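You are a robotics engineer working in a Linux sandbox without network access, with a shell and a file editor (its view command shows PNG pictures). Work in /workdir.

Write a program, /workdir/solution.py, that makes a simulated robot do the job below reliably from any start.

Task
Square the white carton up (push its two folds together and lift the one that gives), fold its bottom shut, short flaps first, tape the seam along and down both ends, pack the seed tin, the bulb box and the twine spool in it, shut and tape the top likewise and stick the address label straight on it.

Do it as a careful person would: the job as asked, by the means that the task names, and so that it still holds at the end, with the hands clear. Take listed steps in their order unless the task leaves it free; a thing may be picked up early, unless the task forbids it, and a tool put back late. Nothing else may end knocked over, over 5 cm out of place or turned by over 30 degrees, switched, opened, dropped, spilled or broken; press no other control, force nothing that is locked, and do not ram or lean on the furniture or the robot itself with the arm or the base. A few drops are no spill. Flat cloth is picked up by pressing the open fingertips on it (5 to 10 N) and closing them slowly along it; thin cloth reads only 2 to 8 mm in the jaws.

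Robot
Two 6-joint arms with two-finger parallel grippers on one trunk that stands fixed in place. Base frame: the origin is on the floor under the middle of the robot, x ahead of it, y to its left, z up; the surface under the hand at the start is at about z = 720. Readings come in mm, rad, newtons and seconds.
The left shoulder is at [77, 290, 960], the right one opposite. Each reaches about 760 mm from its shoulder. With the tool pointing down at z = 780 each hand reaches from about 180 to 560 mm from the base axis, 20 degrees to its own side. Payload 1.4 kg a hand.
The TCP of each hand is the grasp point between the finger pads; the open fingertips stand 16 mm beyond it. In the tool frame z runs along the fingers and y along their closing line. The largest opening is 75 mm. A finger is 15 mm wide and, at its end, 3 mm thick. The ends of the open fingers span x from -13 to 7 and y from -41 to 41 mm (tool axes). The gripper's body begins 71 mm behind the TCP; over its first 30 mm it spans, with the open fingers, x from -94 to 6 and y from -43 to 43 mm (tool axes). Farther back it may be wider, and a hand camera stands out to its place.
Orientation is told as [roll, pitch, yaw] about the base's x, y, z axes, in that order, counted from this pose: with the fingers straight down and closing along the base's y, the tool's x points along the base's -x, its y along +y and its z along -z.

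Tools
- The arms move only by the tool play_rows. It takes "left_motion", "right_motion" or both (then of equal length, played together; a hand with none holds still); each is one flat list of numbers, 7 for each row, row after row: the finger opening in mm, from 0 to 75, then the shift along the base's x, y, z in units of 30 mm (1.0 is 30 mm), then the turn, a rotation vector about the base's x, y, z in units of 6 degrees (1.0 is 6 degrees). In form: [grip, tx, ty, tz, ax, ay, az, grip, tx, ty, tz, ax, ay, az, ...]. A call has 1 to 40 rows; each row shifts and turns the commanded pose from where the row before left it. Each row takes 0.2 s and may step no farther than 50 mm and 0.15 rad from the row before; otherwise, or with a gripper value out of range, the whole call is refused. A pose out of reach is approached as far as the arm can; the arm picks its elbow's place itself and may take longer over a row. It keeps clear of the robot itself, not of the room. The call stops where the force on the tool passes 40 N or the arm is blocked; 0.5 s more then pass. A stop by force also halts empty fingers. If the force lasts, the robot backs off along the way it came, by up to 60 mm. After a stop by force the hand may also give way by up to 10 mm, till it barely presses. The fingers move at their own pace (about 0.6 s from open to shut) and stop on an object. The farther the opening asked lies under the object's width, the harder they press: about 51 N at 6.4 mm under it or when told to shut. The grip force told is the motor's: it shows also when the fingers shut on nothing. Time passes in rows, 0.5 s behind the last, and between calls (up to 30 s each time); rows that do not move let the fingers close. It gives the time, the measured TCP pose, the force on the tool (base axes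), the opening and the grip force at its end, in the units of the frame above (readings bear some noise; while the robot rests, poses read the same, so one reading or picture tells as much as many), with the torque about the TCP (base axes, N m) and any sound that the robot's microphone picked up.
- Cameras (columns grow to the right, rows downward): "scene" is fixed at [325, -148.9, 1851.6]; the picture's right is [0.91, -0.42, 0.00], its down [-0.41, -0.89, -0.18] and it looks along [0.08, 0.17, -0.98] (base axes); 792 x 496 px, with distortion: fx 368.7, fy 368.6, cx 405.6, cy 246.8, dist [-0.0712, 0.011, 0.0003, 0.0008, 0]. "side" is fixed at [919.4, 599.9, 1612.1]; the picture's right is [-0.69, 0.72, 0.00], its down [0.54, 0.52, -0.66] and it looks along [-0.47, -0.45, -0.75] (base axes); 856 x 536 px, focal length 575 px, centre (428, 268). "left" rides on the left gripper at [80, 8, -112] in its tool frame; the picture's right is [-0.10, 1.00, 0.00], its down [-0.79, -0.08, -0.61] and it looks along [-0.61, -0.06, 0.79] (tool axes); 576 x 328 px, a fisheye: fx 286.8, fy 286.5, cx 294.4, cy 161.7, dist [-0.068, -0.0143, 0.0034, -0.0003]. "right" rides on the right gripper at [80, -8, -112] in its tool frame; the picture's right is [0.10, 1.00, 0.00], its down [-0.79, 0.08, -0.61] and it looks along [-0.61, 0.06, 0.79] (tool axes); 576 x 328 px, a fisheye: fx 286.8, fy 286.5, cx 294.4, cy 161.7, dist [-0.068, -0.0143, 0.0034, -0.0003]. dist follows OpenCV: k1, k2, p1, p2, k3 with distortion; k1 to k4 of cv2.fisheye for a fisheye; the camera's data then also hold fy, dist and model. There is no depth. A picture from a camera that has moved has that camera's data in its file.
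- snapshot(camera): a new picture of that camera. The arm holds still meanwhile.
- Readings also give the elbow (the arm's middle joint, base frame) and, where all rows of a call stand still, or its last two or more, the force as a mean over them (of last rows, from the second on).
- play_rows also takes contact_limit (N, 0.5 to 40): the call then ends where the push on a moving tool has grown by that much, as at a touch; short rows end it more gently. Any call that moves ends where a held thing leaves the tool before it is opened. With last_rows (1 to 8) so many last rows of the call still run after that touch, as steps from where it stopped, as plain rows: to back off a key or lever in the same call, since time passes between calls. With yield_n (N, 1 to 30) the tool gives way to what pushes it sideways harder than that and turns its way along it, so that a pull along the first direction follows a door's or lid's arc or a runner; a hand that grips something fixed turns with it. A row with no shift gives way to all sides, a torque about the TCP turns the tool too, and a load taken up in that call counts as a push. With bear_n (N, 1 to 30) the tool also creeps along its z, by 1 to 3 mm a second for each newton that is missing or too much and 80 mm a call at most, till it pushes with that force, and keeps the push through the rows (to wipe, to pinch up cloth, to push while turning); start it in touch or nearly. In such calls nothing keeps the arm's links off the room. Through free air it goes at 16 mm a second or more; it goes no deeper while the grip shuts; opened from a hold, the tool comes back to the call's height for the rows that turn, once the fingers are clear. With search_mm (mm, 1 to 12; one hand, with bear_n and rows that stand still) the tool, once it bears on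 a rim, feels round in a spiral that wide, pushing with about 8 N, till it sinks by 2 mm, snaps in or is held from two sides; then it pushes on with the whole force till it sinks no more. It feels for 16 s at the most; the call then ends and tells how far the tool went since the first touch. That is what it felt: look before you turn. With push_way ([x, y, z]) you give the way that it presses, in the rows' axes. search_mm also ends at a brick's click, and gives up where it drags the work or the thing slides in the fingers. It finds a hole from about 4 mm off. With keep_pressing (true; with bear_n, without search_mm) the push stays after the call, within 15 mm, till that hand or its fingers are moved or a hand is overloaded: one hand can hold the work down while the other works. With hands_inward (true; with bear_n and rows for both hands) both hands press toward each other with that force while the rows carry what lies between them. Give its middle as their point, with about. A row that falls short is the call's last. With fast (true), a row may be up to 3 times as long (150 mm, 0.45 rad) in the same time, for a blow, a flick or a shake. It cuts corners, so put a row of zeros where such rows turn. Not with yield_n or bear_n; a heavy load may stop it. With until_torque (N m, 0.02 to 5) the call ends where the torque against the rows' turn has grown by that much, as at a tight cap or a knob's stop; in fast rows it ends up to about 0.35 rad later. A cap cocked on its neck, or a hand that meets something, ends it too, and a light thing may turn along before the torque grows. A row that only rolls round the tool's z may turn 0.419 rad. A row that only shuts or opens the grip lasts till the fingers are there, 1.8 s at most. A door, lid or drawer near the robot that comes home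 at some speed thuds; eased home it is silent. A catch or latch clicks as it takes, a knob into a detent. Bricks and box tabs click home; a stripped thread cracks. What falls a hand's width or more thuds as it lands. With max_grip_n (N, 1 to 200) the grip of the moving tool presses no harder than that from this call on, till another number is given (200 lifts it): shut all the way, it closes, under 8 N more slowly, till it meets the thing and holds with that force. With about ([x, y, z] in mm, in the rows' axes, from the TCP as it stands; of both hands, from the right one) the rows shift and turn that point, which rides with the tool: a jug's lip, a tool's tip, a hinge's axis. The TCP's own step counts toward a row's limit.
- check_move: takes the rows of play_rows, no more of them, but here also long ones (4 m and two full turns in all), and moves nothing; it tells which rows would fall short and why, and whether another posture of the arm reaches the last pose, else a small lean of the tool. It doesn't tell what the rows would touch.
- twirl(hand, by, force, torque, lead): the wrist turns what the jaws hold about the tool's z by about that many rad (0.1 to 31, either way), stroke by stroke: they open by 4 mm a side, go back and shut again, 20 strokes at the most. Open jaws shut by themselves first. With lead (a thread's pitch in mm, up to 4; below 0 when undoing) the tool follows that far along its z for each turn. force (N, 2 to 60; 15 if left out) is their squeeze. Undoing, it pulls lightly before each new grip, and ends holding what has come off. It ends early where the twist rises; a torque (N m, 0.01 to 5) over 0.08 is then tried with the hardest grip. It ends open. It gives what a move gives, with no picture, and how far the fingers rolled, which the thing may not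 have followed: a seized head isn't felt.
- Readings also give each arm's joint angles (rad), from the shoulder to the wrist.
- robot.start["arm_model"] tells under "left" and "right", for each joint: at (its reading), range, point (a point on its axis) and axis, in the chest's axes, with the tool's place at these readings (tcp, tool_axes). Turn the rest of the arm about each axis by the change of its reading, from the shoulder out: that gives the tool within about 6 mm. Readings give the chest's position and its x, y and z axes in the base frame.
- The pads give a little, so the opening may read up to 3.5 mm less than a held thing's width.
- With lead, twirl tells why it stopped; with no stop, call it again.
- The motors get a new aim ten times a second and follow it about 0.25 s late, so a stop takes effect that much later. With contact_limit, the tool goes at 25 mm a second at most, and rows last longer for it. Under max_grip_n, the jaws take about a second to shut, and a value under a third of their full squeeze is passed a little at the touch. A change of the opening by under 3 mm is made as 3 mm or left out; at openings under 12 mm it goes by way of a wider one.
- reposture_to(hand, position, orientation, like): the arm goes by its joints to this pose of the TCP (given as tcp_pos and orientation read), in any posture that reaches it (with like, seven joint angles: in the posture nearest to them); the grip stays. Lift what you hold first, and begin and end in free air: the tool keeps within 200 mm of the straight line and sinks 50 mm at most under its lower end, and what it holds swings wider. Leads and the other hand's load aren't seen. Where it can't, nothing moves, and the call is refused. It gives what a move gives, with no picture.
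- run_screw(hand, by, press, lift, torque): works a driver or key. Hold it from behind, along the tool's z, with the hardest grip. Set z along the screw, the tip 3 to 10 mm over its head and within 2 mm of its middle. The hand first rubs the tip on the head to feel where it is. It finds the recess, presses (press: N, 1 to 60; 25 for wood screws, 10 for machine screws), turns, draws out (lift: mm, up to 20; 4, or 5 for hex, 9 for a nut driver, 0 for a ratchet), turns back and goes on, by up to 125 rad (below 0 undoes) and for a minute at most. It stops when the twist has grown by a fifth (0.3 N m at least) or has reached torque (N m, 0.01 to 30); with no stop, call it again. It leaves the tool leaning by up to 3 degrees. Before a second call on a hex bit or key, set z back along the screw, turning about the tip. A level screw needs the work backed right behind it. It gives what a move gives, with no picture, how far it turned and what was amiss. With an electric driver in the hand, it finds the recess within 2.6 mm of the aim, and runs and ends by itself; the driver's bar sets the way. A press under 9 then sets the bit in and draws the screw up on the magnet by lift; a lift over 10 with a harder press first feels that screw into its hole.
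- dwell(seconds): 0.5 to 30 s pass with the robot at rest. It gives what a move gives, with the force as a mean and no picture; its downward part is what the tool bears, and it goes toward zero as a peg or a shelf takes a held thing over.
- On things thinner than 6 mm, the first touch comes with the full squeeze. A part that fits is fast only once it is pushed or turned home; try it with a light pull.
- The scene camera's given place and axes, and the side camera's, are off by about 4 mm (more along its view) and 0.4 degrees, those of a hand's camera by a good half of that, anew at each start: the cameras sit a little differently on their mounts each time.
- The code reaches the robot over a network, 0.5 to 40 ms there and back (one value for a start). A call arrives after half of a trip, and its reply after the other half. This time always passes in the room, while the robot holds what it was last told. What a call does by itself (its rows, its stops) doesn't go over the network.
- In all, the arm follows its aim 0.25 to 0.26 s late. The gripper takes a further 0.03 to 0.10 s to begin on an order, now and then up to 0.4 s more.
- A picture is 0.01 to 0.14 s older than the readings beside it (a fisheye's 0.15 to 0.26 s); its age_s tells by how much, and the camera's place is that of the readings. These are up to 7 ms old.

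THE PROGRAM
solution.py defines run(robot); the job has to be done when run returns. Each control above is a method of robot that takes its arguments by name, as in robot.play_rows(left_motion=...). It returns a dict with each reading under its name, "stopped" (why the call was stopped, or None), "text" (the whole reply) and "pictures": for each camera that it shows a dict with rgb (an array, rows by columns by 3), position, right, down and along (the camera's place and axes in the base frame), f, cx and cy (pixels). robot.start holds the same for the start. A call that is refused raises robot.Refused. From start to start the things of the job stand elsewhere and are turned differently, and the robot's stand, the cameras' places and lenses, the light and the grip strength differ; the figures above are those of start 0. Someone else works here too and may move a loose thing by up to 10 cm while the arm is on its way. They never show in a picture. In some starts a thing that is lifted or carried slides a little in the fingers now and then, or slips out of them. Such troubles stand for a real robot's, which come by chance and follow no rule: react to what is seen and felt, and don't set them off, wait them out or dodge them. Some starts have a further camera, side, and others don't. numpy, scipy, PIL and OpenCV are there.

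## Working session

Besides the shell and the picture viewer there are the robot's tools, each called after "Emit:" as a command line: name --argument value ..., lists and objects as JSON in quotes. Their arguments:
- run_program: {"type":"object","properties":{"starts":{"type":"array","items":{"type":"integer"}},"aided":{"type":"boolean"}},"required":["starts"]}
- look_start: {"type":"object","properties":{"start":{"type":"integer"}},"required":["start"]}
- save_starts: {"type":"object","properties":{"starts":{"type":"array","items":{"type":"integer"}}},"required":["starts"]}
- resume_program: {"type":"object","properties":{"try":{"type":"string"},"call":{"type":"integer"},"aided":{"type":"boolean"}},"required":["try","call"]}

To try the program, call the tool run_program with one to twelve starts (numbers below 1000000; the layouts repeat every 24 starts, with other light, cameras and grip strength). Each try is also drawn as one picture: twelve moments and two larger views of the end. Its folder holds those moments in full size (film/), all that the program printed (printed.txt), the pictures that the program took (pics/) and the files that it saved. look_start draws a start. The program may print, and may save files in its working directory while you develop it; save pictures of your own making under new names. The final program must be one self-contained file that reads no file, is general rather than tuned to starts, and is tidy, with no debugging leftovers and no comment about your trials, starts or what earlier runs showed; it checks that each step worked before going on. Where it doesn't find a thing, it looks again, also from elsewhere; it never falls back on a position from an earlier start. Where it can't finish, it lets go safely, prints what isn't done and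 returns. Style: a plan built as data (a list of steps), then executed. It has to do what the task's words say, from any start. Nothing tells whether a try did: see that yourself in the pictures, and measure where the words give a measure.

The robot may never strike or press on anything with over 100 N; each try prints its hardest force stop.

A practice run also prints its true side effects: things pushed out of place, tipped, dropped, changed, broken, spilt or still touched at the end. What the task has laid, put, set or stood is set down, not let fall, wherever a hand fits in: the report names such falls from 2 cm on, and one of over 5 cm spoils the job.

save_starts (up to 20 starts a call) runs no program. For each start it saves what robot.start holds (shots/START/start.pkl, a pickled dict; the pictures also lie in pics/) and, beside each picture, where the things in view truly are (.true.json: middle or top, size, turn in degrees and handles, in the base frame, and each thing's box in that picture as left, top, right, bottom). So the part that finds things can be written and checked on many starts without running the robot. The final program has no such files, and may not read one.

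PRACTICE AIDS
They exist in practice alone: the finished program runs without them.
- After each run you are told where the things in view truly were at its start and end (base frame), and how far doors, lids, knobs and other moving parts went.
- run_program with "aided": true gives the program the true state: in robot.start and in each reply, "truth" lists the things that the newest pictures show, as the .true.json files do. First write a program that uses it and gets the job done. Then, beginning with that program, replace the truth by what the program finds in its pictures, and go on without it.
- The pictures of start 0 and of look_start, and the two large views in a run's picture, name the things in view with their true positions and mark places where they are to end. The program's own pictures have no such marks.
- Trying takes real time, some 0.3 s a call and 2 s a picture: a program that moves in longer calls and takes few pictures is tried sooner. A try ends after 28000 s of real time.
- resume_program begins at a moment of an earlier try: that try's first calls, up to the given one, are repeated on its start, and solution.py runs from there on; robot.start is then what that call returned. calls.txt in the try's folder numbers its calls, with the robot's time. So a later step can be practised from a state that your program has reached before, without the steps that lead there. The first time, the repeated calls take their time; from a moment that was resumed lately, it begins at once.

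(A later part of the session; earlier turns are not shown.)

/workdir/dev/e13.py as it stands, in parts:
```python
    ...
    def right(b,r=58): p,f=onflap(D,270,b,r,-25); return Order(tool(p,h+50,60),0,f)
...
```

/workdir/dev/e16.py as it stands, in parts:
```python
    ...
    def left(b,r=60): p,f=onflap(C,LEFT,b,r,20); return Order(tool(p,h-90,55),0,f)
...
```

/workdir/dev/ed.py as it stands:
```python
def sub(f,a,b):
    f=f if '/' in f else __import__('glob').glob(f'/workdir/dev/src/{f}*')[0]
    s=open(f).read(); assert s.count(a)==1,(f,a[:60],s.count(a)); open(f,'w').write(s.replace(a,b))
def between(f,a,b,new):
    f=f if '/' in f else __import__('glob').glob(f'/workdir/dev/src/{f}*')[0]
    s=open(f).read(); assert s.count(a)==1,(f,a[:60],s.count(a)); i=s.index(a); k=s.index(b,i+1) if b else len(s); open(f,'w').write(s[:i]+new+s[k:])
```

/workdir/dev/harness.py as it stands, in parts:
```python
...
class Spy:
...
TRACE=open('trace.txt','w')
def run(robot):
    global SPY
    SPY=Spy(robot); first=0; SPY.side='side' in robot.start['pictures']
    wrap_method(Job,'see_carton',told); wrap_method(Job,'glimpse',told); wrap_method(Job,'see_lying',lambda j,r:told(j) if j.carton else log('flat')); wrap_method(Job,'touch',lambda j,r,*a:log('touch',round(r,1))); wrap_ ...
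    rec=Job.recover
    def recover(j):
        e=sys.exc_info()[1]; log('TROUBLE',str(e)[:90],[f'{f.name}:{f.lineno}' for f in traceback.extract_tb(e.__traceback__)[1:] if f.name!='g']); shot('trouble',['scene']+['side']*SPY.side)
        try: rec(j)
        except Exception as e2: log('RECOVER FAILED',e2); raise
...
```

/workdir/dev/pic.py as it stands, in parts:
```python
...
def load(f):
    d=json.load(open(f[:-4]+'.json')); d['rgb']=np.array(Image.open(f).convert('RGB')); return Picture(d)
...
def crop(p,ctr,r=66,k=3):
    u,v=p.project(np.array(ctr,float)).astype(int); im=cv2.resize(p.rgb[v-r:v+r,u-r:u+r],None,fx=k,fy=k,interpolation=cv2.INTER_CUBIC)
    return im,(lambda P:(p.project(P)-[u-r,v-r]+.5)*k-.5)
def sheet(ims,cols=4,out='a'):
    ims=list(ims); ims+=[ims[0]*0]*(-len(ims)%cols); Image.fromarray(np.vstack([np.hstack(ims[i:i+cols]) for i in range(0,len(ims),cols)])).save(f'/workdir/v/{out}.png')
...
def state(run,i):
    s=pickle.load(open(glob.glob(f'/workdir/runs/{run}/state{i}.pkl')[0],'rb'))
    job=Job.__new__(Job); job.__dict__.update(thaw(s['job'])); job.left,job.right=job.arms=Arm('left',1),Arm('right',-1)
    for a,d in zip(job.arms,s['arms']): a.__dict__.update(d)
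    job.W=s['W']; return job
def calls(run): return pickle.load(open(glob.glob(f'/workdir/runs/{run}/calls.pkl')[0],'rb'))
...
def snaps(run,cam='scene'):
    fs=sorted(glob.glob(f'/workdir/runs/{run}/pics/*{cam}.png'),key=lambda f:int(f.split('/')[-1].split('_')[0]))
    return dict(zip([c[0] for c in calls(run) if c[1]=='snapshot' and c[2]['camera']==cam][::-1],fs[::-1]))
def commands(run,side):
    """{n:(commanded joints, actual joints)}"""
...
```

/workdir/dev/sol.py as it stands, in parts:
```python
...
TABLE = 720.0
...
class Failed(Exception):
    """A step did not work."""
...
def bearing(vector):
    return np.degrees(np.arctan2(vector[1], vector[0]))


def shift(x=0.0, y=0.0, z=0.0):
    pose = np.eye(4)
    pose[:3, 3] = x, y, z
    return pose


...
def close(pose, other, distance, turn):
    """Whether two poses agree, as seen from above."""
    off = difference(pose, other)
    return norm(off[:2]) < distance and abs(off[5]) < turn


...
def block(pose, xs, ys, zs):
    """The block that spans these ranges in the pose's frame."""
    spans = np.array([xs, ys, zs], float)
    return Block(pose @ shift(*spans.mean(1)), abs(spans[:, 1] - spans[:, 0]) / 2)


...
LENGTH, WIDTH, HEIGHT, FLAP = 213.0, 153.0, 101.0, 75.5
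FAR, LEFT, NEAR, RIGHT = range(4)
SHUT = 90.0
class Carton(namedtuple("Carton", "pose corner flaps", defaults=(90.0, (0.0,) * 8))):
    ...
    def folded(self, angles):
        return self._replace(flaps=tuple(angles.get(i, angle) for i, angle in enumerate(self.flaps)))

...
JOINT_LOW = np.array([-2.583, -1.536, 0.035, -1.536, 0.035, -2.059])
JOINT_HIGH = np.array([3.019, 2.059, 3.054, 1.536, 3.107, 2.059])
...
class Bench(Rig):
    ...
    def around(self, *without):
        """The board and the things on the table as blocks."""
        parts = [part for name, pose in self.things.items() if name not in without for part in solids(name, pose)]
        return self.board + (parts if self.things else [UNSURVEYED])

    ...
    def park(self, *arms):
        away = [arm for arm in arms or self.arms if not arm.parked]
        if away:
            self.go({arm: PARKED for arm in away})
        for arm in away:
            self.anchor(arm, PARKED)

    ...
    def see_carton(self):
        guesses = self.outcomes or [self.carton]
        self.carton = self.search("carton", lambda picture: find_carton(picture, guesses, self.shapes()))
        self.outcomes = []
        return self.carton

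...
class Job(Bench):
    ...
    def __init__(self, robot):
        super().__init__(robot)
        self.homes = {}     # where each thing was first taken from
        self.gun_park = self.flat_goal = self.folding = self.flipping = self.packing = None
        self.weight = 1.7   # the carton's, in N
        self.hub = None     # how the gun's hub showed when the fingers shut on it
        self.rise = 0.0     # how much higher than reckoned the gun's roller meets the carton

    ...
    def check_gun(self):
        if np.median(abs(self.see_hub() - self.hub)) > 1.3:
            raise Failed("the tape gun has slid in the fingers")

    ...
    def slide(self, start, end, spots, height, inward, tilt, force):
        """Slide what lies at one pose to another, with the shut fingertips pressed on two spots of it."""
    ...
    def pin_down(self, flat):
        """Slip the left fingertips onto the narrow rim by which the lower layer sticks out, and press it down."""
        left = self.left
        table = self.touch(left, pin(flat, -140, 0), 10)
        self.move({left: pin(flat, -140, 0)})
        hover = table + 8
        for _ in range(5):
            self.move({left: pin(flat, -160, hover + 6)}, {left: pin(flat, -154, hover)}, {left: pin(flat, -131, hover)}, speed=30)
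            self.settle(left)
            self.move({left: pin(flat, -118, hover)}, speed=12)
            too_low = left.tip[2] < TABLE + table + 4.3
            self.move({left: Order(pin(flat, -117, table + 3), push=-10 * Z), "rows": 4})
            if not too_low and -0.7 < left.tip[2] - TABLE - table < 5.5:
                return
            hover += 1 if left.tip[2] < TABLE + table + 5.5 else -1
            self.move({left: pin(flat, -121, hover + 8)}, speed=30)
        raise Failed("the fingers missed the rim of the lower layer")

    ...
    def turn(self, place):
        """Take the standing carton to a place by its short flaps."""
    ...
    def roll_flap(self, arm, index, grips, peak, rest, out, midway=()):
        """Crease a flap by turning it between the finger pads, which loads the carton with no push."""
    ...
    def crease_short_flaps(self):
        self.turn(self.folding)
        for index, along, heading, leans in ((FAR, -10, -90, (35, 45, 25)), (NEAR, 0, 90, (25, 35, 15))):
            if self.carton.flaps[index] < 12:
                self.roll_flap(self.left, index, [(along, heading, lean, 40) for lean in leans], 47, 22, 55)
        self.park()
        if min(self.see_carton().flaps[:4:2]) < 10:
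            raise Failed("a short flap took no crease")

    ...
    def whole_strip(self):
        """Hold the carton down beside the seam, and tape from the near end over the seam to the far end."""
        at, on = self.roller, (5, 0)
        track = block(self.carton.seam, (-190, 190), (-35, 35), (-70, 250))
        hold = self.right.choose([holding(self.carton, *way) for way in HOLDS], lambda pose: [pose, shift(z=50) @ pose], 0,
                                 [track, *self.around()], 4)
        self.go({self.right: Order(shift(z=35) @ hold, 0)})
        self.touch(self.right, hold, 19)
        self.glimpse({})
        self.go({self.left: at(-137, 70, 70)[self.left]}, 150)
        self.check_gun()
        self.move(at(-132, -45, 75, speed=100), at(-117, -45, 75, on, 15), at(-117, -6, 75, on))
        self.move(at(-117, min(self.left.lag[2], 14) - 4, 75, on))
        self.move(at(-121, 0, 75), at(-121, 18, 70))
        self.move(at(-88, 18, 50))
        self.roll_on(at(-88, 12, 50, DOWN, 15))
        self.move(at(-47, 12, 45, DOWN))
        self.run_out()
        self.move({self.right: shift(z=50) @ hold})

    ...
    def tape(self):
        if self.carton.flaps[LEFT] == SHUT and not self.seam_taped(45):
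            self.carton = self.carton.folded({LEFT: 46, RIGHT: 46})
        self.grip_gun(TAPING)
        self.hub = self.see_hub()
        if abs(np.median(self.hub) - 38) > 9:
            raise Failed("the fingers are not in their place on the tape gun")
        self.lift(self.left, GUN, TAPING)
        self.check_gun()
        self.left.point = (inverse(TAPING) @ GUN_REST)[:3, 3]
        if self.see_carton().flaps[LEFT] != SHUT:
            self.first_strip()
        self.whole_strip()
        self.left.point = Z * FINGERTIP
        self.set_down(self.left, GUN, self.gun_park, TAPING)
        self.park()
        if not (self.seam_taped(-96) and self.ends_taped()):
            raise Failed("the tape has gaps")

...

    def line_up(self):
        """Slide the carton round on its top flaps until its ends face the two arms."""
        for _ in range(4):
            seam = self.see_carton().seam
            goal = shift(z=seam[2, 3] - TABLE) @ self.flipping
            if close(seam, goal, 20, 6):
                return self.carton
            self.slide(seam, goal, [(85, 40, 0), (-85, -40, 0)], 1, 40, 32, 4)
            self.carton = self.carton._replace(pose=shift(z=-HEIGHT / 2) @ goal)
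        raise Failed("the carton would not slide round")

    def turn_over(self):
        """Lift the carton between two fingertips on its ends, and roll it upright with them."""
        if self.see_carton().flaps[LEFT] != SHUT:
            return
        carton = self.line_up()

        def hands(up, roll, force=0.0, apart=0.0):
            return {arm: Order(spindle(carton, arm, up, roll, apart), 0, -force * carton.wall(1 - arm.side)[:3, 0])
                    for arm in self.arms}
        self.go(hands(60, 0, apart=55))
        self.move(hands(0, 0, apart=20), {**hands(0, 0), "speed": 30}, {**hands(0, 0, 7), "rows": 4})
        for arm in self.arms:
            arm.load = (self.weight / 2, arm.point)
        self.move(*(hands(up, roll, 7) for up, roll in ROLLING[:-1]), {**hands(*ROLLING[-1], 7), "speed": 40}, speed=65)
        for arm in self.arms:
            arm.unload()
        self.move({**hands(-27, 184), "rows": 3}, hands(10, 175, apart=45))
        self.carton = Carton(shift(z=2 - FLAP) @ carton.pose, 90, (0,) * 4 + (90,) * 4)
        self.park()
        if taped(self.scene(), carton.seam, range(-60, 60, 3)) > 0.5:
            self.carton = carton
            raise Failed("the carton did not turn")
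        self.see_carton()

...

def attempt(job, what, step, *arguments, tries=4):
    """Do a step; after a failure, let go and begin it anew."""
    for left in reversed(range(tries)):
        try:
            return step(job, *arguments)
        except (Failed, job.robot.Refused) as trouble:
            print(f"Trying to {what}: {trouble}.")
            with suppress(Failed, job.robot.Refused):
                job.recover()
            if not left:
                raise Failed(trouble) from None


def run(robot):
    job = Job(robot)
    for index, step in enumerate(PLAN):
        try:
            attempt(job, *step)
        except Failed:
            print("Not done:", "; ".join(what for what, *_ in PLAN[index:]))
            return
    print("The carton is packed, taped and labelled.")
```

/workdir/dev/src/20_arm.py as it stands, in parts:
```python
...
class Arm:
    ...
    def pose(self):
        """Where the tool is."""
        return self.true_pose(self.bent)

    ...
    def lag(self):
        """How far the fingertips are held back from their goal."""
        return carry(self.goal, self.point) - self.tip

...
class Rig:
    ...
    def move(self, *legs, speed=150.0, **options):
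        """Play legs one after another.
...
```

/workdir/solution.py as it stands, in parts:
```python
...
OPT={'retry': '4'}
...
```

View /workdir/v/a.png

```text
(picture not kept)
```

```bash
cd /workdir/dev; ./lg 097_start117 23; ./tr 097_start117 636 662; grep -h "whole_strip\|touch" ../runs/097_start1{04,08,09,11}/trace.txt | ./sq | awk '$3=="touch"||$4==11||$4==12||$4==10' | cut -c1-90 | tail -36
```

```text
[610] == 23
[611] see [552 510] -44 | red tape gun [545 515 749] y-45.0
[625] hub [35.2 37 38.5 38.8 38.5 38 36] 0.75
[628] hub [35.2 37.5 38.2 39.2 39 38 35.8] 0.25
[629] [491 62] 51.3 c 89 [80 46 77 49] [72] | bt=46 [491 63 728] y-129.0 lt=87
[633] [491 63] 50.9 c 93 [90 90 90 90] [47] | [491 62 728] y-128.0
[637] hub [35.5 37 38.2 39 39 38 36] 0.25
[638] rise 2.6
[639] rise 3.1
[648] touch -1.3
[652] hub [35 37 38.2 38.8 39 38.2 36] 0.25
[657] rise 3.4
[659] rise -6.0
[659] TROUBLE no tape comes off the gun ['tape:1816', 'whole_strip:1785', 'run_out:1735']
[673] [639 198] 42.0 c 98 [90 90 90 90] [37] | 
[673] taped 1.0
[674] see [552 511] -43 | red tape gun [544 516 749] y-44.0
[683] hub [38.2 39.8 41.2 41.2 41 39.8 37] 2.5
[686] hub [38.2 40.2 40.8 41.2 40.5 39.8 37] 0.0
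[687] [643 201] 42.0 c 95 [90 90 90 90] [42] | 
[690] touch -10.0
[695] hub [35 37.2 38.2 39.2 39 38.2 36.5] 2.25
[695] TROUBLE the tape gun has slid in the fingers ['tape:1816', 'whole_strip:1778', 'check_gun:1394']
[710] taped 1.0
[711] see [551 512] -42 | red tape gun [544 517 749] y-43.0
[722] hub [37 38.5 38.2 39.2 39 38.2 37.2] 1.75
[725] hub [37.2 38 39 38.2 38.8 37.8 36] 0.5
[726] [643 201] 41.8 c 95 [90 90 90 90] [43] | 
[729] touch -9.6
[734] hub [37.5 38 39 39 38.8 37.8 36] 0.5
[739] rise 2.7
[740] TROUBLE the left hand cannot reach [764 314 982] ['tape:1816', 'whole_strip:1785', 'run_out:1733', 'roll_on:1727', 'move:574', 'stages:600', '<genexpr>:600', 'follow:508', 'leg:488']
[754] taped 1.0
[755] see [549 510] -41 | red tape gun [542 516 749] y-42.0
[766] hub [35.8 37.5 38.5 39.2 39 38.5 36.5] 0.75
[769] hub [35.5 37.5 38.2 39.2 39 37.8 36.2] 0.25
[770] [643 201] 41.8 c 95 [90 90 90 90] [39] | 
[773] touch -7.9
[778] hub [36 37.2 38.5 39 38.8 38.2 36] 0.25
[783] rise 2.1
[784] TROUBLE the left hand cannot reach [764 313 981] ['tape:1816', 'whole_strip:1785', 'run_out:1733', 'roll_on:1727', 'move:574', 'stages:600', '<genexpr>:600', 'follow:508', 'leg:488']
[797] EXC Failed(Failed('the left hand cannot reach [764 313 981]')) ['attempt:1983']
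638 roll_on 2 l [500 79 826] lag[-1 -2 1] a1 w22
 ['heard: rip, rip']
639 roll_on 2 l [545 139 827] lag[7 4 0] a1 w22
640 run_out 7 l [569 160 828] lag[-3 0 2] a1 w22
641 run_out 8 l [568 159 804] lag[-2 1 3] a0 w22
 ['heard: rip']
642 run_out 9 l [559 153 802] lag[3 2 5] a1 w22
 ['heard: rip, snap, rip']
643 run_out 14 l [561 152 766] lag[1 4 -6] a2 w22
 ['heard: rip, snap']
644 run_out 15 l [562 157 766] lag[0 -2 -3] a2 w22
645 run_out 16 l [591 186 893] lag[-4 0 2] a1 w22
646 first_strip 18 r [435 -6 863] lag[6 5 7] a2 w36
647 whole_strip 6 r [501 -17 859] lag[1 -1 0] a1 w0
648 touch 2 r [502 -14 823] lag[1 -3 1] a8 w0
650 whole_strip 9 l [404 -46 884] lag[-1 3 1] a0 w22
653 whole_strip 11 l [422 -8 797] lag[-7 -19 11] a4 w22
654 whole_strip 12 l [423 -10 812] lag[-8 -18 10] a3 w22
655 whole_strip 13 l [414 -30 829] lag[-1 -1 4] a1 w22
656 whole_strip 14 l [437 -4 834] lag[-4 -1 -1] a1 w22
 ['heard: rip']
657 roll_on 2 l [433 -5 827] lag[0 0 0] a0 w22
658 whole_strip 16 l [410 17 808] lag[48 10 20] a8 w22
659 roll_on 2 l [534 139 811] lag[18 4 16] a3 w22
662 recover 8 l [533 139 813] lag[1 0 -2] a0 w22
132 237s touch 2 l [398 133 719] lag[3 3 0] a1 w0
306 737s touch 2 r [515 -75 896] lag[-1 4 2] a1 w0
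311 750s whole_strip 11 l [426 -65 871] lag[-1 -8 12] a2 w22
312 752s whole_strip 12 l [426 -66 886] lag[-1 -7 11] a2 w22
591 1501s touch 2 r [495 -64 823] lag[5 1 1] a1 w0
596 1514s whole_strip 11 l [408 -57 799] lag[2 -8 12] a2 w22
597 1516s whole_strip 12 l [409 -57 815] lag[1 -8 9] a2 w22
108 191s touch 2 l [393 121 719] lag[4 1 1] a1 w0
295 709s touch 2 r [509 -67 896] lag[2 3 1] a1 w0
300 723s whole_strip 11 l [424 -64 878] lag[-1 -6 8] a2 w22
301 725s whole_strip 12 l [424 -64 887] lag[-1 -6 8] a2 w22
571 1448s touch 2 r [491 -60 823] lag[-2 3 1] a1 w0
576 1462s whole_strip 11 l [399 -51 805] lag[3 -6 7] a2 w22
577 1464s whole_strip 12 l [399 -51 814] lag[3 -5 8] a2 w22
124 214s touch 2 l [393 115 719] lag[3 1 1] a1 w0
374 842s touch 2 r [496 -65 897] lag[0 3 1] a1 w0
379 855s whole_strip 11 l [413 -64 877] lag[1 -6 8] a2 w22
380 856s whole_strip 12 l [413 -63 886] lag[1 -7 9] a2 w22
651 1570s touch 2 r [485 -58 823] lag[-2 3 1] a1 w0
687 1637s touch 2 r [488 -61 824] lag[0 3 0] a1 w0
692 1653s whole_strip 11 l [398 -52 804] lag[2 -4 7] a2 w22
693 1655s whole_strip 12 l [397 -52 811] lag[3 -5 9] a2 w22
112 194s touch 2 l [400 158 720] lag[0 0 0] a0 w0
307 703s touch 2 r [505 -81 898] lag[-3 5 0] a1 w0
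312 716s whole_strip 11 l [412 -62 872] lag[2 -7 10] a2 w22
313 718s whole_strip 12 l [412 -62 881] lag[2 -7 13] a2 w22
579 1428s touch 2 r [499 -59 824] lag[0 -5 0] a3 w0
584 1442s whole_strip 11 l [407 -61 796] lag[4 -5 10] a2 w22
585 1443s whole_strip 12 l [409 -61 809] lag[2 -4 9] a2 w22
```

```bash
cd /workdir/dev && python3 - <<'EOF'
from pic import *
run='097_start117'
s=snaps(run); j=state(run,23)
print({k:(v[:2,3],round(bearing(v[:,0]))) for k,v in j.things.items()}, j.folding[:2,3], bearing(j.folding[:,0]))
print(j.right.errors)
c=commands(run,'right')
for n in (647,648,650,653,654): print(n,np.degrees(c[n][0]),np.degrees(c[n][1]))
print(np.degrees(JOINT_LOW),np.degrees(JOINT_HIGH))
for n,name,k,r in calls(run):
    if 647<=n<=658 and name!='snapshot': print(n,r['right_ft_force'],r['right_tcp_pos'],r['left_ft_force'])
sheet([crop(load(s[649]),(480,-30,800),110,3)[0]],1)
EOF
```

```text
{'label': (array([ 572.1, -229. ]), -32), 'feeder': (array([ 594.2, -242.7]), -32), 'tape gun': (array([614.3, 378.6]), -45)} [480.6  64.3] 50.0
[-0.3 -0.6  0.3  1.2  0.2  0.1  1.1  0.8  1.4  0.5  1.2 -2.3  0.1  0.2 -0.1]
647 [ 14.2  53.6  76.3  32.2  16.4 -70.9] [ 14.4  52.2  75.5  31.3  14.9 -70.1]
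648 [ 14.2  61.7  80.6  31.9  34.  -70.7] [ 16.4  53.7  76.1  29.6  23.5 -70.1]
650 [ 14.2  61.7  80.6  31.9  34.  -70.7] [ 16.4  53.7  76.   29.6  23.6 -70.1]
653 [ 14.2  61.7  80.6  31.9  34.  -70.7] [ 16.4  53.7  76.   29.7  23.6 -70.1]
654 [ 14.2  61.7  80.6  31.9  34.  -70.7] [ 16.4  53.7  76.   29.7  23.6 -70.1]
[-148.  -88.    2.  -88.    2. -118.] [173. 118. 175.  88. 178. 118.]
647 [-1.2, 1.0, 2.2] [508.3, -30.2, 867.9] [0.4, -0.5, -4.5]
648 [-4.8, 5.5, 24.1] [509.5, -26.3, 833.4] [-0.1, 0.1, -3.4]
650 [-4.4, 3.9, 24.5] [509.6, -26.4, 833.2] [0.9, -0.6, -3.1]
651 [-5.6, 5.4, 25.0] [509.6, -26.4, 833.2] [0.3, -0.8, -3.9]
653 [-5.2, 5.4, 24.5] [509.6, -26.4, 833.2] [-0.6, -3.6, -3.6]
654 [-4.7, 5.2, 24.5] [509.7, -26.4, 833.2] [-1.3, -3.3, -3.2]
655 [-5.0, 4.9, 24.1] [509.7, -26.5, 833.2] [1.5, -0.6, -3.1]
656 [-4.2, 4.5, 24.4] [509.7, -26.5, 833.2] [-1.1, 0.0, -2.7]
657 [-5.6, 6.0, 24.0] [509.8, -26.6, 833.2] [0.0, -1.5, 4.0]
658 [-4.4, 5.1, 23.4] [509.8, -26.5, 833.2] [-8.8, -3.2, -1.6]
```

View /workdir/v/a.png

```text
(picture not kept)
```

```bash
cd /workdir/dev && python3 - <<'EOF'
from ed import *
sub('55','''        for _ in range(5):
            carton = self.see_carton()
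            goal = shift(z=carton.pose[2, 3] - TABLE) @ place
            if close(carton.pose, goal, 16, 4):''','''        for stroke in range(6):
            carton = self.see_carton()
            goal = shift(z=carton.pose[2, 3] - TABLE) @ place
            if close(carton.pose, goal, 16 + stroke, 4 + stroke / 2):''')
sub('55','''        self.turn(self.folding)
        for index, along''','''        self.turn(self.folding)
        for index, heading in ((RIGHT, 90), (LEFT, -90)):     # a long flap that leans inward is in the way
            if self.carton.flaps[index] > (-1.5 if self.failures else 2.5):
                self.roll_flap(self.right, index, [(0, heading, lean, 45) for lean in (25, 35, 15, 45)], -16, -3, 55)
                self.park()
                self.see_carton()
        for index, along''')
sub('55','''        self.hub = None ''','''        self.failures = 0   # of the step at hand
        self.hub = None ''')
sub('55','''self.hub)) > 1.3:''','''self.hub)) > 3.6:''')
sub('55','''        track = block(self.carton.seam, (-190, 190), (-35, 35), (-70, 250))''','''        track = block(self.carton.seam, (-180, 180), (-25, 25), (-60, 240))''')
sub('55','''[track, *self.around()], 4)''','''[track, *self.around()])''')
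sub('55','''        self.move(at(-117, min(self.left.lag[2], 14) - 4, 75, on))''','''        if self.left.lag @ self.carton.seam[:3, 0] < -13:
            raise Failed("the carton slides away from the roller")
        self.move(at(-117, min(self.left.lag[2], 14) - 4, 75, on))''')
sub('55','''            self.carton = self.carton.folded({LEFT: 46, RIGHT: 46})
''','''            self.carton = self.carton.folded({LEFT: 46, RIGHT: 46})
        if self.carton.flaps[LEFT] == SHUT:
            self.slide_carton(self.folding, 1.7)
''')
between('55','''    def line_up(self):''','''    def turn_over(self):''','''    def slide_carton(self, place, slack=1.0):
        """Slide the carton, whose upper end is shut, to a place."""
        for _ in range(4):
            seam = self.see_carton().seam
            goal = shift(z=seam[2, 3] - TABLE) @ place
            if close(seam, goal, 20 * slack, 6 * slack):
                return self.carton
            self.outcomes = [self.carton, self.carton._replace(pose=shift(z=-HEIGHT / 2) @ goal)]
            self.slide(seam, goal, [(85, 40, 0), (-85, -40, 0)], 1, 40, 32, 2.35 * self.weight)
        raise Failed("the carton would not slide to its place")

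    def line_up(self):
        return self.slide_carton(self.flipping)

''')
between('55','''def attempt(job''','''def run(robot)''','''def attempt(job, what, step, *arguments, tries=6):
    """Do a step; after a failure, let go and begin it anew. Tell whether it has worked."""
    for job.failures in range(tries):
        try:
            step(job, *arguments)
            return True
        except (Failed, job.robot.Refused) as trouble:
            print(f"Trying to {what}: {trouble}.")
            with suppress(Failed, job.robot.Refused):
                job.recover()
    return False


''')
sub('55','''        try:
            attempt(job, *step)
        except Failed:
''','''        if not attempt(job, *step):
''')
EOF
cat harness.py; cat build.py; sed -n '/def unload/,/^$/p' src/20_arm.py
```

```text
# ================= dev harness
import pickle, os, sys, traceback, copy
np.set_printoptions(precision=1,suppress=True,linewidth=200)
LOG=open('log.txt','w')
def log(*a):
    print(f'[{SPY.n} {SPY.t:.0f}s]',*a,file=LOG,flush=True)
class Spy:
    def __init__(s,robot): s.r=robot; s.start=robot.start; s.Refused=robot.Refused; s.n=0; s.t=0; s.truth={}; s.calls=[]; s.k=0; s.W=np.eye(4)
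    def __getattr__(s,name):
        def call(**k):
            s.n+=1
            try: r=getattr(s.r,name)(**k)
            except s.Refused as e: log('REFUSED',name,e); raise
            s.t=r.get('time_s',s.t)
            if name=='snapshot':
                s.fresh={t['name']:t for t in r.get('truth',[])}; s.truth.update(s.fresh)
            if r.get('stopped'): log('STOP',r['stopped'])
            if name!='snapshot':
                extra=[l for l in r['text'].split('\n') if not l.startswith(('left_','right_','time_s','chest','left joints','right joints','stops so far','stopped in'))]
                if extra: print('    ',extra,file=TRACE,flush=True)
                if [l for l in extra if not l.startswith('heard') or 'thud' in l]: log('TEXT',extra)
            s.calls.append((s.n,name,k,{a:b for a,b in r.items() if a not in('pictures','text')}))
            return r
        return call
SPY=None
def tr(job,*names,cams=('scene','side'),tag=''):
    """picture(s) + truth in the program's frame"""
    from PIL import Image
    T={}
    for c in cams:
        r=SPY.snapshot(camera=c); T.update(SPY.fresh); d=r['pictures'][c]; im=d['rgb']
        if c in('scene','side'):
            p=Picture(d); ctr=np.array(FOCUS,float); u,v=p.project(ctr); h=p.focal[0]*FOCUS_R/norm(p.pose[:3,3]-ctr)
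            up=p.project(ctr+[30,0,0])-[u,v]; ang=bearing(up)+90 if c=='scene' else 0
            M=cv2.getRotationMatrix2D((float(u),float(v)),float(ang),200/h); M[:,2]+=[200-u,200-v]; im=cv2.warpAffine(im,M,(400,400),flags=cv2.INTER_CUBIC)
        else: im=im[::-1,::-1]
        os.makedirs('v',exist_ok=True); Image.fromarray(im).save(f'v/{SPY.k:03d}_{tag}_{c}.png')
    SPY.k+=1; out=[]
    for n,t in T.items():
        m=n.replace('white carton ','')
        if 'now' in t and 'angles' in names and abs(t['now'])>.5: out.append(''.join(w[0] for w in m.split()[:2])+f"={t['now']:g}")
    out.sort()
    for n,t in T.items():
        m=n.replace('white carton ','')
        if m in names: out.append(f"| {m} {carry(SPY.W,t.get('centre',t.get('top')))} yaw {t.get('yaw')} tilt {t.get('tilt')} {t.get('foot_top_z','')}"+(f" h{carry(SPY.W,t['handles'][0])}" if 'handles' in t else ''))
    log(f'#{SPY.k-1}',tag,*out); return T
FOCUS=[460,0,800]; FOCUS_R=290
def st(job,tag=''):
    log(tag,*[f'{a.name[0]} tip{a.tip} lag{a.lag} w{a.width};' for a in job.arms if norm(a.aim-PARKED)>.01])
def gauge(job):
    T=SPY.start.get('truth')
    if T:
        t={t['name']:t for t in T}['white carton inside']; F=shift(*t['top'][:2],TABLE)@rz(t['yaw'])@shift(75,44.3); SPY.W=job.flat@inverse(F)
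    log('errors',job.left.errors,job.right.errors,'flat',job.flat[:2,3],bearing(job.flat[:,0]))
def brief(T,names=None):
    out=[]
    for n,t in sorted(T.items()):
        m=n.replace('white carton ','')
        if 'now' in t:
            if abs(t['now'])>2 and abs(t['now']-90)>1 and not names: out.append(''.join(w[0] for w in m.split()[:2])+f"={t['now']:.0f}")
        elif m in (names or ['inside']): out.append(f"{m} {carry(SPY.W,t.get('centre',t.get('top'))).round()} y{t.get('yaw')}"+(f" t{t['tilt']}" if t.get('tilt') else ''))
    return ' '.join(out)
def shot(tag,cams=None):
    cams=cams or (['side'] if 'side' in SPY.start['pictures'] or SPY.side else ['scene'])
    global log
    keep,log=log,lambda *a:None
    try: return tr(None,cams=cams,tag=tag)
    finally: log=keep
def wrap_method(cls,name,after):
    f=getattr(cls,name)
    def g(self,*a,**k):
        r=f(self,*a,**k); after(self,r,*a,**k); return r
    setattr(cls,name,g)
def told(j,*a,**k):
    c=j.carton; log('carton',c.pose[:2,3].round(),round(bearing(c.pose[:,0]),1),'c',round(c.corner),np.int32(c.flaps[:4]),getattr(find_carton,'last',''),'|',brief(SPY.fresh))
TRUE={TIN:TIN,BULBS:BULBS,SPOOL:SPOOL,GUN:'red tape gun',LABEL:'address label'}
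def told_thing(j,p,name):
    p=p@shift(-141,50) if name==GUN else p; log('see',p[:2,3].round(),round(bearing(p[:,0])),'|',brief(SPY.fresh,[TRUE[name]]))
def moved_note(j,r,*legs,**k):
    f=sys._getframe(2)
    while f.f_code.co_name in('travel','go','shut','park','g','bring','settle'): f=f.f_back
    name=f.f_code.co_name; arms=[a for a in j.arms if any(a in l for l in legs)]
    print(SPY.n,f'{SPY.t:.0f}s',name,f.f_lineno-f.f_code.co_firstlineno,*[f'{a.name[0]} {a.tip.round()} lag{a.lag.round()} a{norm(difference(a.pose,a.goal)[3:]):.0f} w{a.width:.0f}' for a in arms],file=TRACE,flush=True)
    if name in OPT.get('film','').split(','): print('   #',SPY.k,brief(T:=shot(name,OPT.get('cams','').split(',') if 'cams' in OPT else None)),brief(T,OPT.get('watch','-').replace('_',' ').split(',')),file=TRACE,flush=True)
FITS=[]; _fc=find_carton
def find_carton(picture,guesses,balls):
    c=_fc(picture,guesses,balls); FITS.append(dict(n=SPY.n,guesses=freeze(list(guesses)),balls=balls,found=freeze(c),truth=SPY.fresh,W=SPY.W)); return c
_ft=fit_carton
def fit_carton(*a):
    r=_ft(*a); find_carton.last=[round(float(r[0]))]; return r
_tp=taped
def taped(*a):
    r=_tp(*a); log('taped',round(r,2)); return r
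_fp=find_print
def find_print(*a):
    r=_fp(*a); log('print',r,brief(SPY.fresh,['address label','inside'])); return r
TRACE=open('trace.txt','w')
def run(robot):
    global SPY
    SPY=Spy(robot); first=0; SPY.side='side' in robot.start['pictures']
    wrap_method(Job,'see_carton',told); wrap_method(Job,'glimpse',told); wrap_method(Job,'see_lying',lambda j,r:told(j) if j.carton else log('flat')); wrap_method(Job,'touch',lambda j,r,*a:log('touch',round(r,1))); wrap_method(Job,'see',told_thing); wrap_method(Job,'move',moved_note); wrap_method(Job,'inside',lambda j,r,n:log('inside',r,brief(SPY.fresh,[TIN,BULBS,SPOOL]))); wrap_method(Job,'roll_on',lambda j,*a:log('rise',round(j.rise,1))); wrap_method(Job,'see_hub',lambda j,r:log('hub',r[::2],'' if j.hub is None else np.median(abs(r-j.hub))))
    rec=Job.recover
    def recover(j):
        e=sys.exc_info()[1]; log('TROUBLE',str(e)[:90],[f'{f.name}:{f.lineno}' for f in traceback.extract_tb(e.__traceback__)[1:] if f.name!='g']); shot('trouble',['scene']+['side']*SPY.side)
        try: rec(j)
        except Exception as e2: log('RECOVER FAILED',e2); raise
    Job.recover=recover
    if 'from' in OPT:
        d,k=OPT['from'].split(':'); first=int(k)
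        state=pickle.load(open(__import__('glob').glob(f'/workdir/runs/{d}*/state{first}.pkl')[0],'rb'))
        job=Job.__new__(Job); job.__dict__.update(thaw(state['job'])); job.robot=SPY
        job.left,job.right=job.arms=Arm('left',1),Arm('right',-1)
        for a,s in zip(job.arms,state['arms']): a.__dict__.update(s)
        for k,v in Job(SPY).__dict__.items() if 'left_width' in robot.start else (): job.__dict__.setdefault(k,v)
        SPY.n,SPY.W,SPY.t,SPY.side=state['n'],state['W'],state['t'],state['side']
    else: job=Job(SPY)
    for i,step in enumerate(PLAN+[None]):
        if i<first: continue
        if i>first: job.wait()
        pickle.dump(dict(job=freeze({k:v for k,v in job.__dict__.items() if k not in('robot','left','right','arms')}),arms=[a.__dict__ for a in job.arms],n=SPY.n,W=SPY.W,t=SPY.t,side=SPY.side),open(f'state{i}.pkl','wb'))
        if step is None or str(i)==OPT.get('until'): log('== end',i); break
        log('== step',i,step[0])
        try:
            if 'retry' in OPT: attempt(job,*step,tries=int(OPT['retry']))
            else: step[1](job,*step[2:])
            if i==1: gauge(job)
        except Exception as e:
            log('EXC',repr(e),[f'{f.name}:{f.lineno}' for f in traceback.extract_tb(e.__traceback__)[1:] if f.name!='g']); print('EXC',i,e); shot('exc',['scene']+['side']*SPY.side); break
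    pickle.dump(FITS,open('fits.pkl','wb')); pickle.dump(SPY.calls,open('calls.pkl','wb'))
def freeze(v):
    if isinstance(v,(Carton,Block)): return ('@'+type(v).__name__,tuple(v))
    if isinstance(v,dict): return {k:freeze(x) for k,x in v.items()}
    return [freeze(x) for x in v] if isinstance(v,list) else v
def thaw(v):
    if isinstance(v,tuple) and v and isinstance(v[0],str) and v[0][0]=='@': return globals()[v[0][1:]](*v[1])
    if isinstance(v,dict): return {k:thaw(x) for k,x in v.items()}
    return [thaw(x) for x in v] if isinstance(v,list) else v
#!/usr/bin/env python3
"""build.py final | build.py dev [exp.py] [from=RUN:STEP] [until=STEP]"""
import sys,glob
src='\n\n'.join(open(f).read() for f in sorted(glob.glob('/workdir/dev/src/*.py')))
open('/workdir/dev/sol.py','w').write(src)
if len(sys.argv)>1:
    if sys.argv[1]=='dev':
        opt=dict(a.split('=',1) for a in sys.argv[2:] if '=' in a)
        src+='\n\nOPT=%r\n'%opt+open('/workdir/dev/harness.py').read()
        for a in sys.argv[2:]:
            if '=' not in a: src+='\n'+open(a).read()
    open('/workdir/solution.py','w').write(src)
compile(src,'solution.py','exec')
    def unload(self):
        self.load = (0.0, np.zeros(3))  # weight in N and its place in the tool frame
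        self.held = np.zeros((0, 4))    # the shape of what the hand holds
        self.taken = None               # its name, the place it came from, and the grasp
        self.point = Z * FINGERTIP      # where pushes act, in the tool frame
```

```bash
cd /workdir/dev && python3 - <<'EOF'
from ed import *
sub('/workdir/dev/harness.py','''            if 'retry' in OPT: attempt(job,*step,tries=int(OPT['retry']))''','''            if 'retry' in OPT:
                if not attempt(job,*step,tries=int(OPT['retry'])): raise Failed('gave up')''')
EOF
python3 build.py dev from=097_start106:19 retry=3
```

```text
(no output)
```

Emit:
resume_program --try "097_start106" --call 484 --aided true

```text
start 106: the program ran to its end; ended at 1922 s after 249 calls; force stops 0; side effects: none; picture: runs/098_start106/film.png
truly, at the start (base frame, mm): white carton middle [455.0, 11.0, 722.0], turned 9.0 degrees; seed tin middle [441.0, -344.0, 734.0], turned -172.0 degrees; white carton inside top [461.0, -33.0, 798.0], turned 9.0 degrees; bulb box middle [530.0, -476.0, 740.0], turned 168.0 degrees; twine spool middle [412.0, 457.0, 740.0], turned -125.0 degrees; address label middle [489.0, -203.0, 795.0], turned -99.0 degrees; white carton left top flap middle [412.0, 91.0, 728.0], turned to 0.0 degrees (shut 90.0, open 0.0); label feeder middle [515.0, -207.0, 757.0], turned -99.0 degrees; white carton front top flap middle [442.0, 99.0, 722.0], turned to 0.0 degrees (shut 90.0, open 0.0); white carton left bottom flap middle [438.0, -77.0, 728.0], turned to 0.0 degrees (shut 90.0, open 0.0); white carton left wall middle [425.0, 7.0, 728.0], turned to 2.0 degrees (shut 90.0, open 0.0); white carton front bottom flap middle [468.0, -77.0, 722.0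], turned to 0.0 degrees (shut 90.0, open 0.0); white carton back top flap middle [590.0, 121.0, 731.0], turned to 0.0 degrees (shut 90.0, open 0.0); red tape gun middle [542.0, 273.0, 749.0], turned 18.0 degrees; white carton back wall middle [603.0, 33.0, 731.0], turned to 178.0 degrees (shut 90.0, open 0.0); white carton right top flap middle [620.0, 122.0, 724.0], turned to -0.0 degrees (shut 90.0, open 0.0)
truly, at the end (base frame, mm): white carton middle [568.0, 42.0, 772.0], turned -126.0 degrees; twine spool middle [494.0, 45.0, 747.0], turned -95.0 degrees; address label middle [532.0, 69.0, 825.0], turned -35.0 degrees
truly, parts that move: white carton left top flap turns from 90 (shut) to 0 (open) degrees: 0 at the start, -3.3 to 109.7 on the way, 89.9 at the end; white carton front top flap turns from 90 (shut) to 0 (open) degrees: 0 at the start, -9.9 to 90.3 on the way, 90.2 at the end; white carton left bottom flap turns from 90 (shut) to 0 (open) degrees: 0 at the start, -2.8 to 112.8 on the way, 89.7 at the end; white carton left wall turns from 90 (shut) to 0 (open) degrees: 2 at the start, 2 to 135 on the way, 89.6 at the end; white carton front bottom flap turns from 90 (shut) to 0 (open) degrees: 0 at the start, -3.6 to 90.3 on the way, 90 at the end; white carton back top flap turns from 90 (shut) to 0 (open) degrees: 0 at the start, -11.4 to 90.3 on the way, 90.2 at the end; white carton back wall turns from 90 (shut) to 0 (open) degrees: 178 at the start, 45 to 178 on the way, 90.4 at the end; white carton right top flap turns from 90 (shut) to 0 (open) degrees: -0 at the start, -0.3 to 113.9 on the way, 89.9 at the end
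Trying to crease the short top flaps: a flap jams.
```

```bash
cd /workdir/dev && ./lg 098_start106 19; ./tr 098_start106 494 545
```

```text
[484] == 19
[485] [441 -24] 40.7 c 90 [-1 -1 -1 2] [84] | [442 -25 728] y-139.0
[495] [472 111] 56.0 c 90 [-1 0 1 2] [79] | [475 110 728] y-124.0
[500] TROUBLE a flap jams ['crease_short_flaps:1638', 'roll_flap:1623']
[507] [473 94] 55.4 c 90 [-4 -1 2 3] [81] | [475 95 728] y-125.0
[516] [479 92] 55.4 c 90 [-3 -1 1 -1] [81] | [480 91 728] y-125.0
[525] [475 92] 55.4 c 90 [-3 -1 1 -1] [81] | [477 91 728] y-125.0
[540] [478 95] 55.0 c 91 [19 -1 22 -1] [80] | [480 94 728] y-125.0
[541] == 20
[557] == 21
[567] [478 94] 55.0 c 91 [86 -1 86 -1] [50] | [480 94 728] y-125.0 lt=93 rt=93
[577] [481 96] 54.6 c 91 [84 -2 76 29] [78] | [482 96 728] y-125.0
[578] == 22
[593] [500 79] 53.5 c 91 [84 -2 70 36] [74] | [501 79 728] y-126.0
[602] [503 78] 53.5 c 91 [84 32 70 35] [57] | [504 77 728] y-126.0
[615] [503 78] 53.5 c 91 [83 45 70 45] [54] | [505 77 728] y-126.0
[616] == 23
[617] see [496 548] -29 | red tape gun [499 546 749] y-30.0
[628] hub [36 36.2 36.2 36.2 35.8 36 35] 1.75
[631] hub [36 36.2 36.2 36.2 36 36 35] 0.0
[632] [503 78] 53.5 c 91 [83 45 70 45] [55] | [505 77 728] y-126.0 lt=87
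[636] [503 79] 52.9 c 91 [90 90 90 90] [33] | [505 76 728] y-126.0
[641] hub [36 36.2 36.2 36.2 35.8 35.5 34.8] 0.0
[642] rise 6.5
[643] rise 5.9
[652] touch -1.8
[656] hub [36.2 36.5 36.2 36.2 36 35.5 34.8] 0.25
[661] rise 5.6
[663] rise 4.9
[679] taped 1.0
[683] taped 1.0
[683] taped 1.0
[687] == 24
[688] see [496 550] -29 | red tape gun [499 548 749] y-30.0
[703] see [542 298] 17 | 
[704] == 25
[706] see [488 -213] -9 | address label [487 -212 795] y-99.0
[717] print None address label [533 51 889] y-38.0 t52
[732] [506 80] 54.6 c 90 [90 90 90 90] [31] | 
[732] print -1 address label [533 59 825] y-35.0
[733] == end 26
496 roll_flap 8 l [512 208 903] lag[2 5 2] a1 w40
497 roll_flap 9 l [539 198 860] lag[1 -4 0] a0 w40
498 roll_flap 10 l [543 196 863] lag[-2 -1 -4] a1 w2
499 roll_flap 13 l [537 171 877] lag[-8 6 -23] a6 w13
500 roll_flap 15 l [517 216 908] lag[-2 -3 -3] a1 w40
503 recover 8 l [514 216 907] lag[2 0 1] a1 w60
504 recover 9 l [494 234 970] lag[-4 1 -2] a1 w60
505 recover 13 l [214 529 997] lag[-1 1 -1] a1 w60
508 roll_flap 8 r [509 19 905] lag[2 2 1] a1 w40
509 roll_flap 9 r [536 46 866] lag[-2 5 2] a0 w40
510 roll_flap 10 r [538 49 868] lag[-4 3 -1] a1 w3
511 roll_flap 13 r [544 45 868] lag[-2 1 -1] a2 w2
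512 roll_flap 17 r [553 40 867] lag[-6 4 -1] a3 w2
513 roll_flap 18 r [518 19 907] lag[0 -3 0] a0 w22
514 crease_short_flaps 5 r [214 -538 994] lag[-3 -3 -2] a1 w22
517 roll_flap 8 r [401 120 913] lag[0 -3 5] a1 w40
518 roll_flap 9 r [414 136 868] lag[1 0 0] a0 w40
519 roll_flap 10 r [417 138 867] lag[-2 -2 0] a1 w3
520 roll_flap 13 r [410 142 869] lag[-1 -2 -2] a2 w2
521 roll_flap 17 r [403 146 867] lag[2 -4 -1] a2 w3
522 roll_flap 18 r [400 117 916] lag[-1 1 2] a0 w22
523 crease_short_flaps 5 r [215 -537 991] lag[-4 -4 1] a1 w22
526 roll_flap 8 l [521 197 905] lag[-1 -2 -1] a1 w40
527 roll_flap 9 l [546 180 861] lag[-1 -5 -1] a0 w40
528 roll_flap 10 l [549 176 862] lag[-3 -1 -3] a1 w2
529 roll_flap 13 l [534 157 857] lag[-1 0 -3] a2 w2
530 roll_flap 17 l [529 149 849] lag[-1 1 -3] a1 w2
531 roll_flap 18 l [501 169 898] lag[-1 -3 0] a0 w22
532 roll_flap 8 l [400 22 907] lag[-3 -4 2] a1 w40
533 roll_flap 9 l [415 8 856] lag[0 -4 3] a1 w40
534 roll_flap 10 l [416 7 856] lag[-1 -3 4] a1 w2
535 roll_flap 13 l [426 23 851] lag[1 -1 3] a1 w2
536 roll_flap 17 l [432 29 844] lag[-1 -1 2] a1 w2
537 roll_flap 18 l [416 41 904] lag[-1 4 -2] a1 w22
538 crease_short_flaps 10 l [218 530 997] lag[-5 0 -1] a1 w22
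543 press_flaps 19 l [540 184 923] lag[-2 -4 1] a1 w0 r [420 5 924] lag[-1 4 1] a0 w0
544 press_flaps 20 l [527 170 873] lag[2 -4 4] a1 w0 r [429 17 877] lag[-1 5 0] a0 w0
545 press_flaps 23 l [520 159 867] lag[1 -4 3] a1 w0 r [439 30 871] lag[-3 5 -1] a1 w0
```

```bash
cd /workdir/dev && python3 -c "
from ed import *
sub('55','(-1.5 if self.failures else 2.5)','(-1.5 if self.failures else 1.5)')
" && python3 build.py dev retry=5
```

```text
(no output)
```

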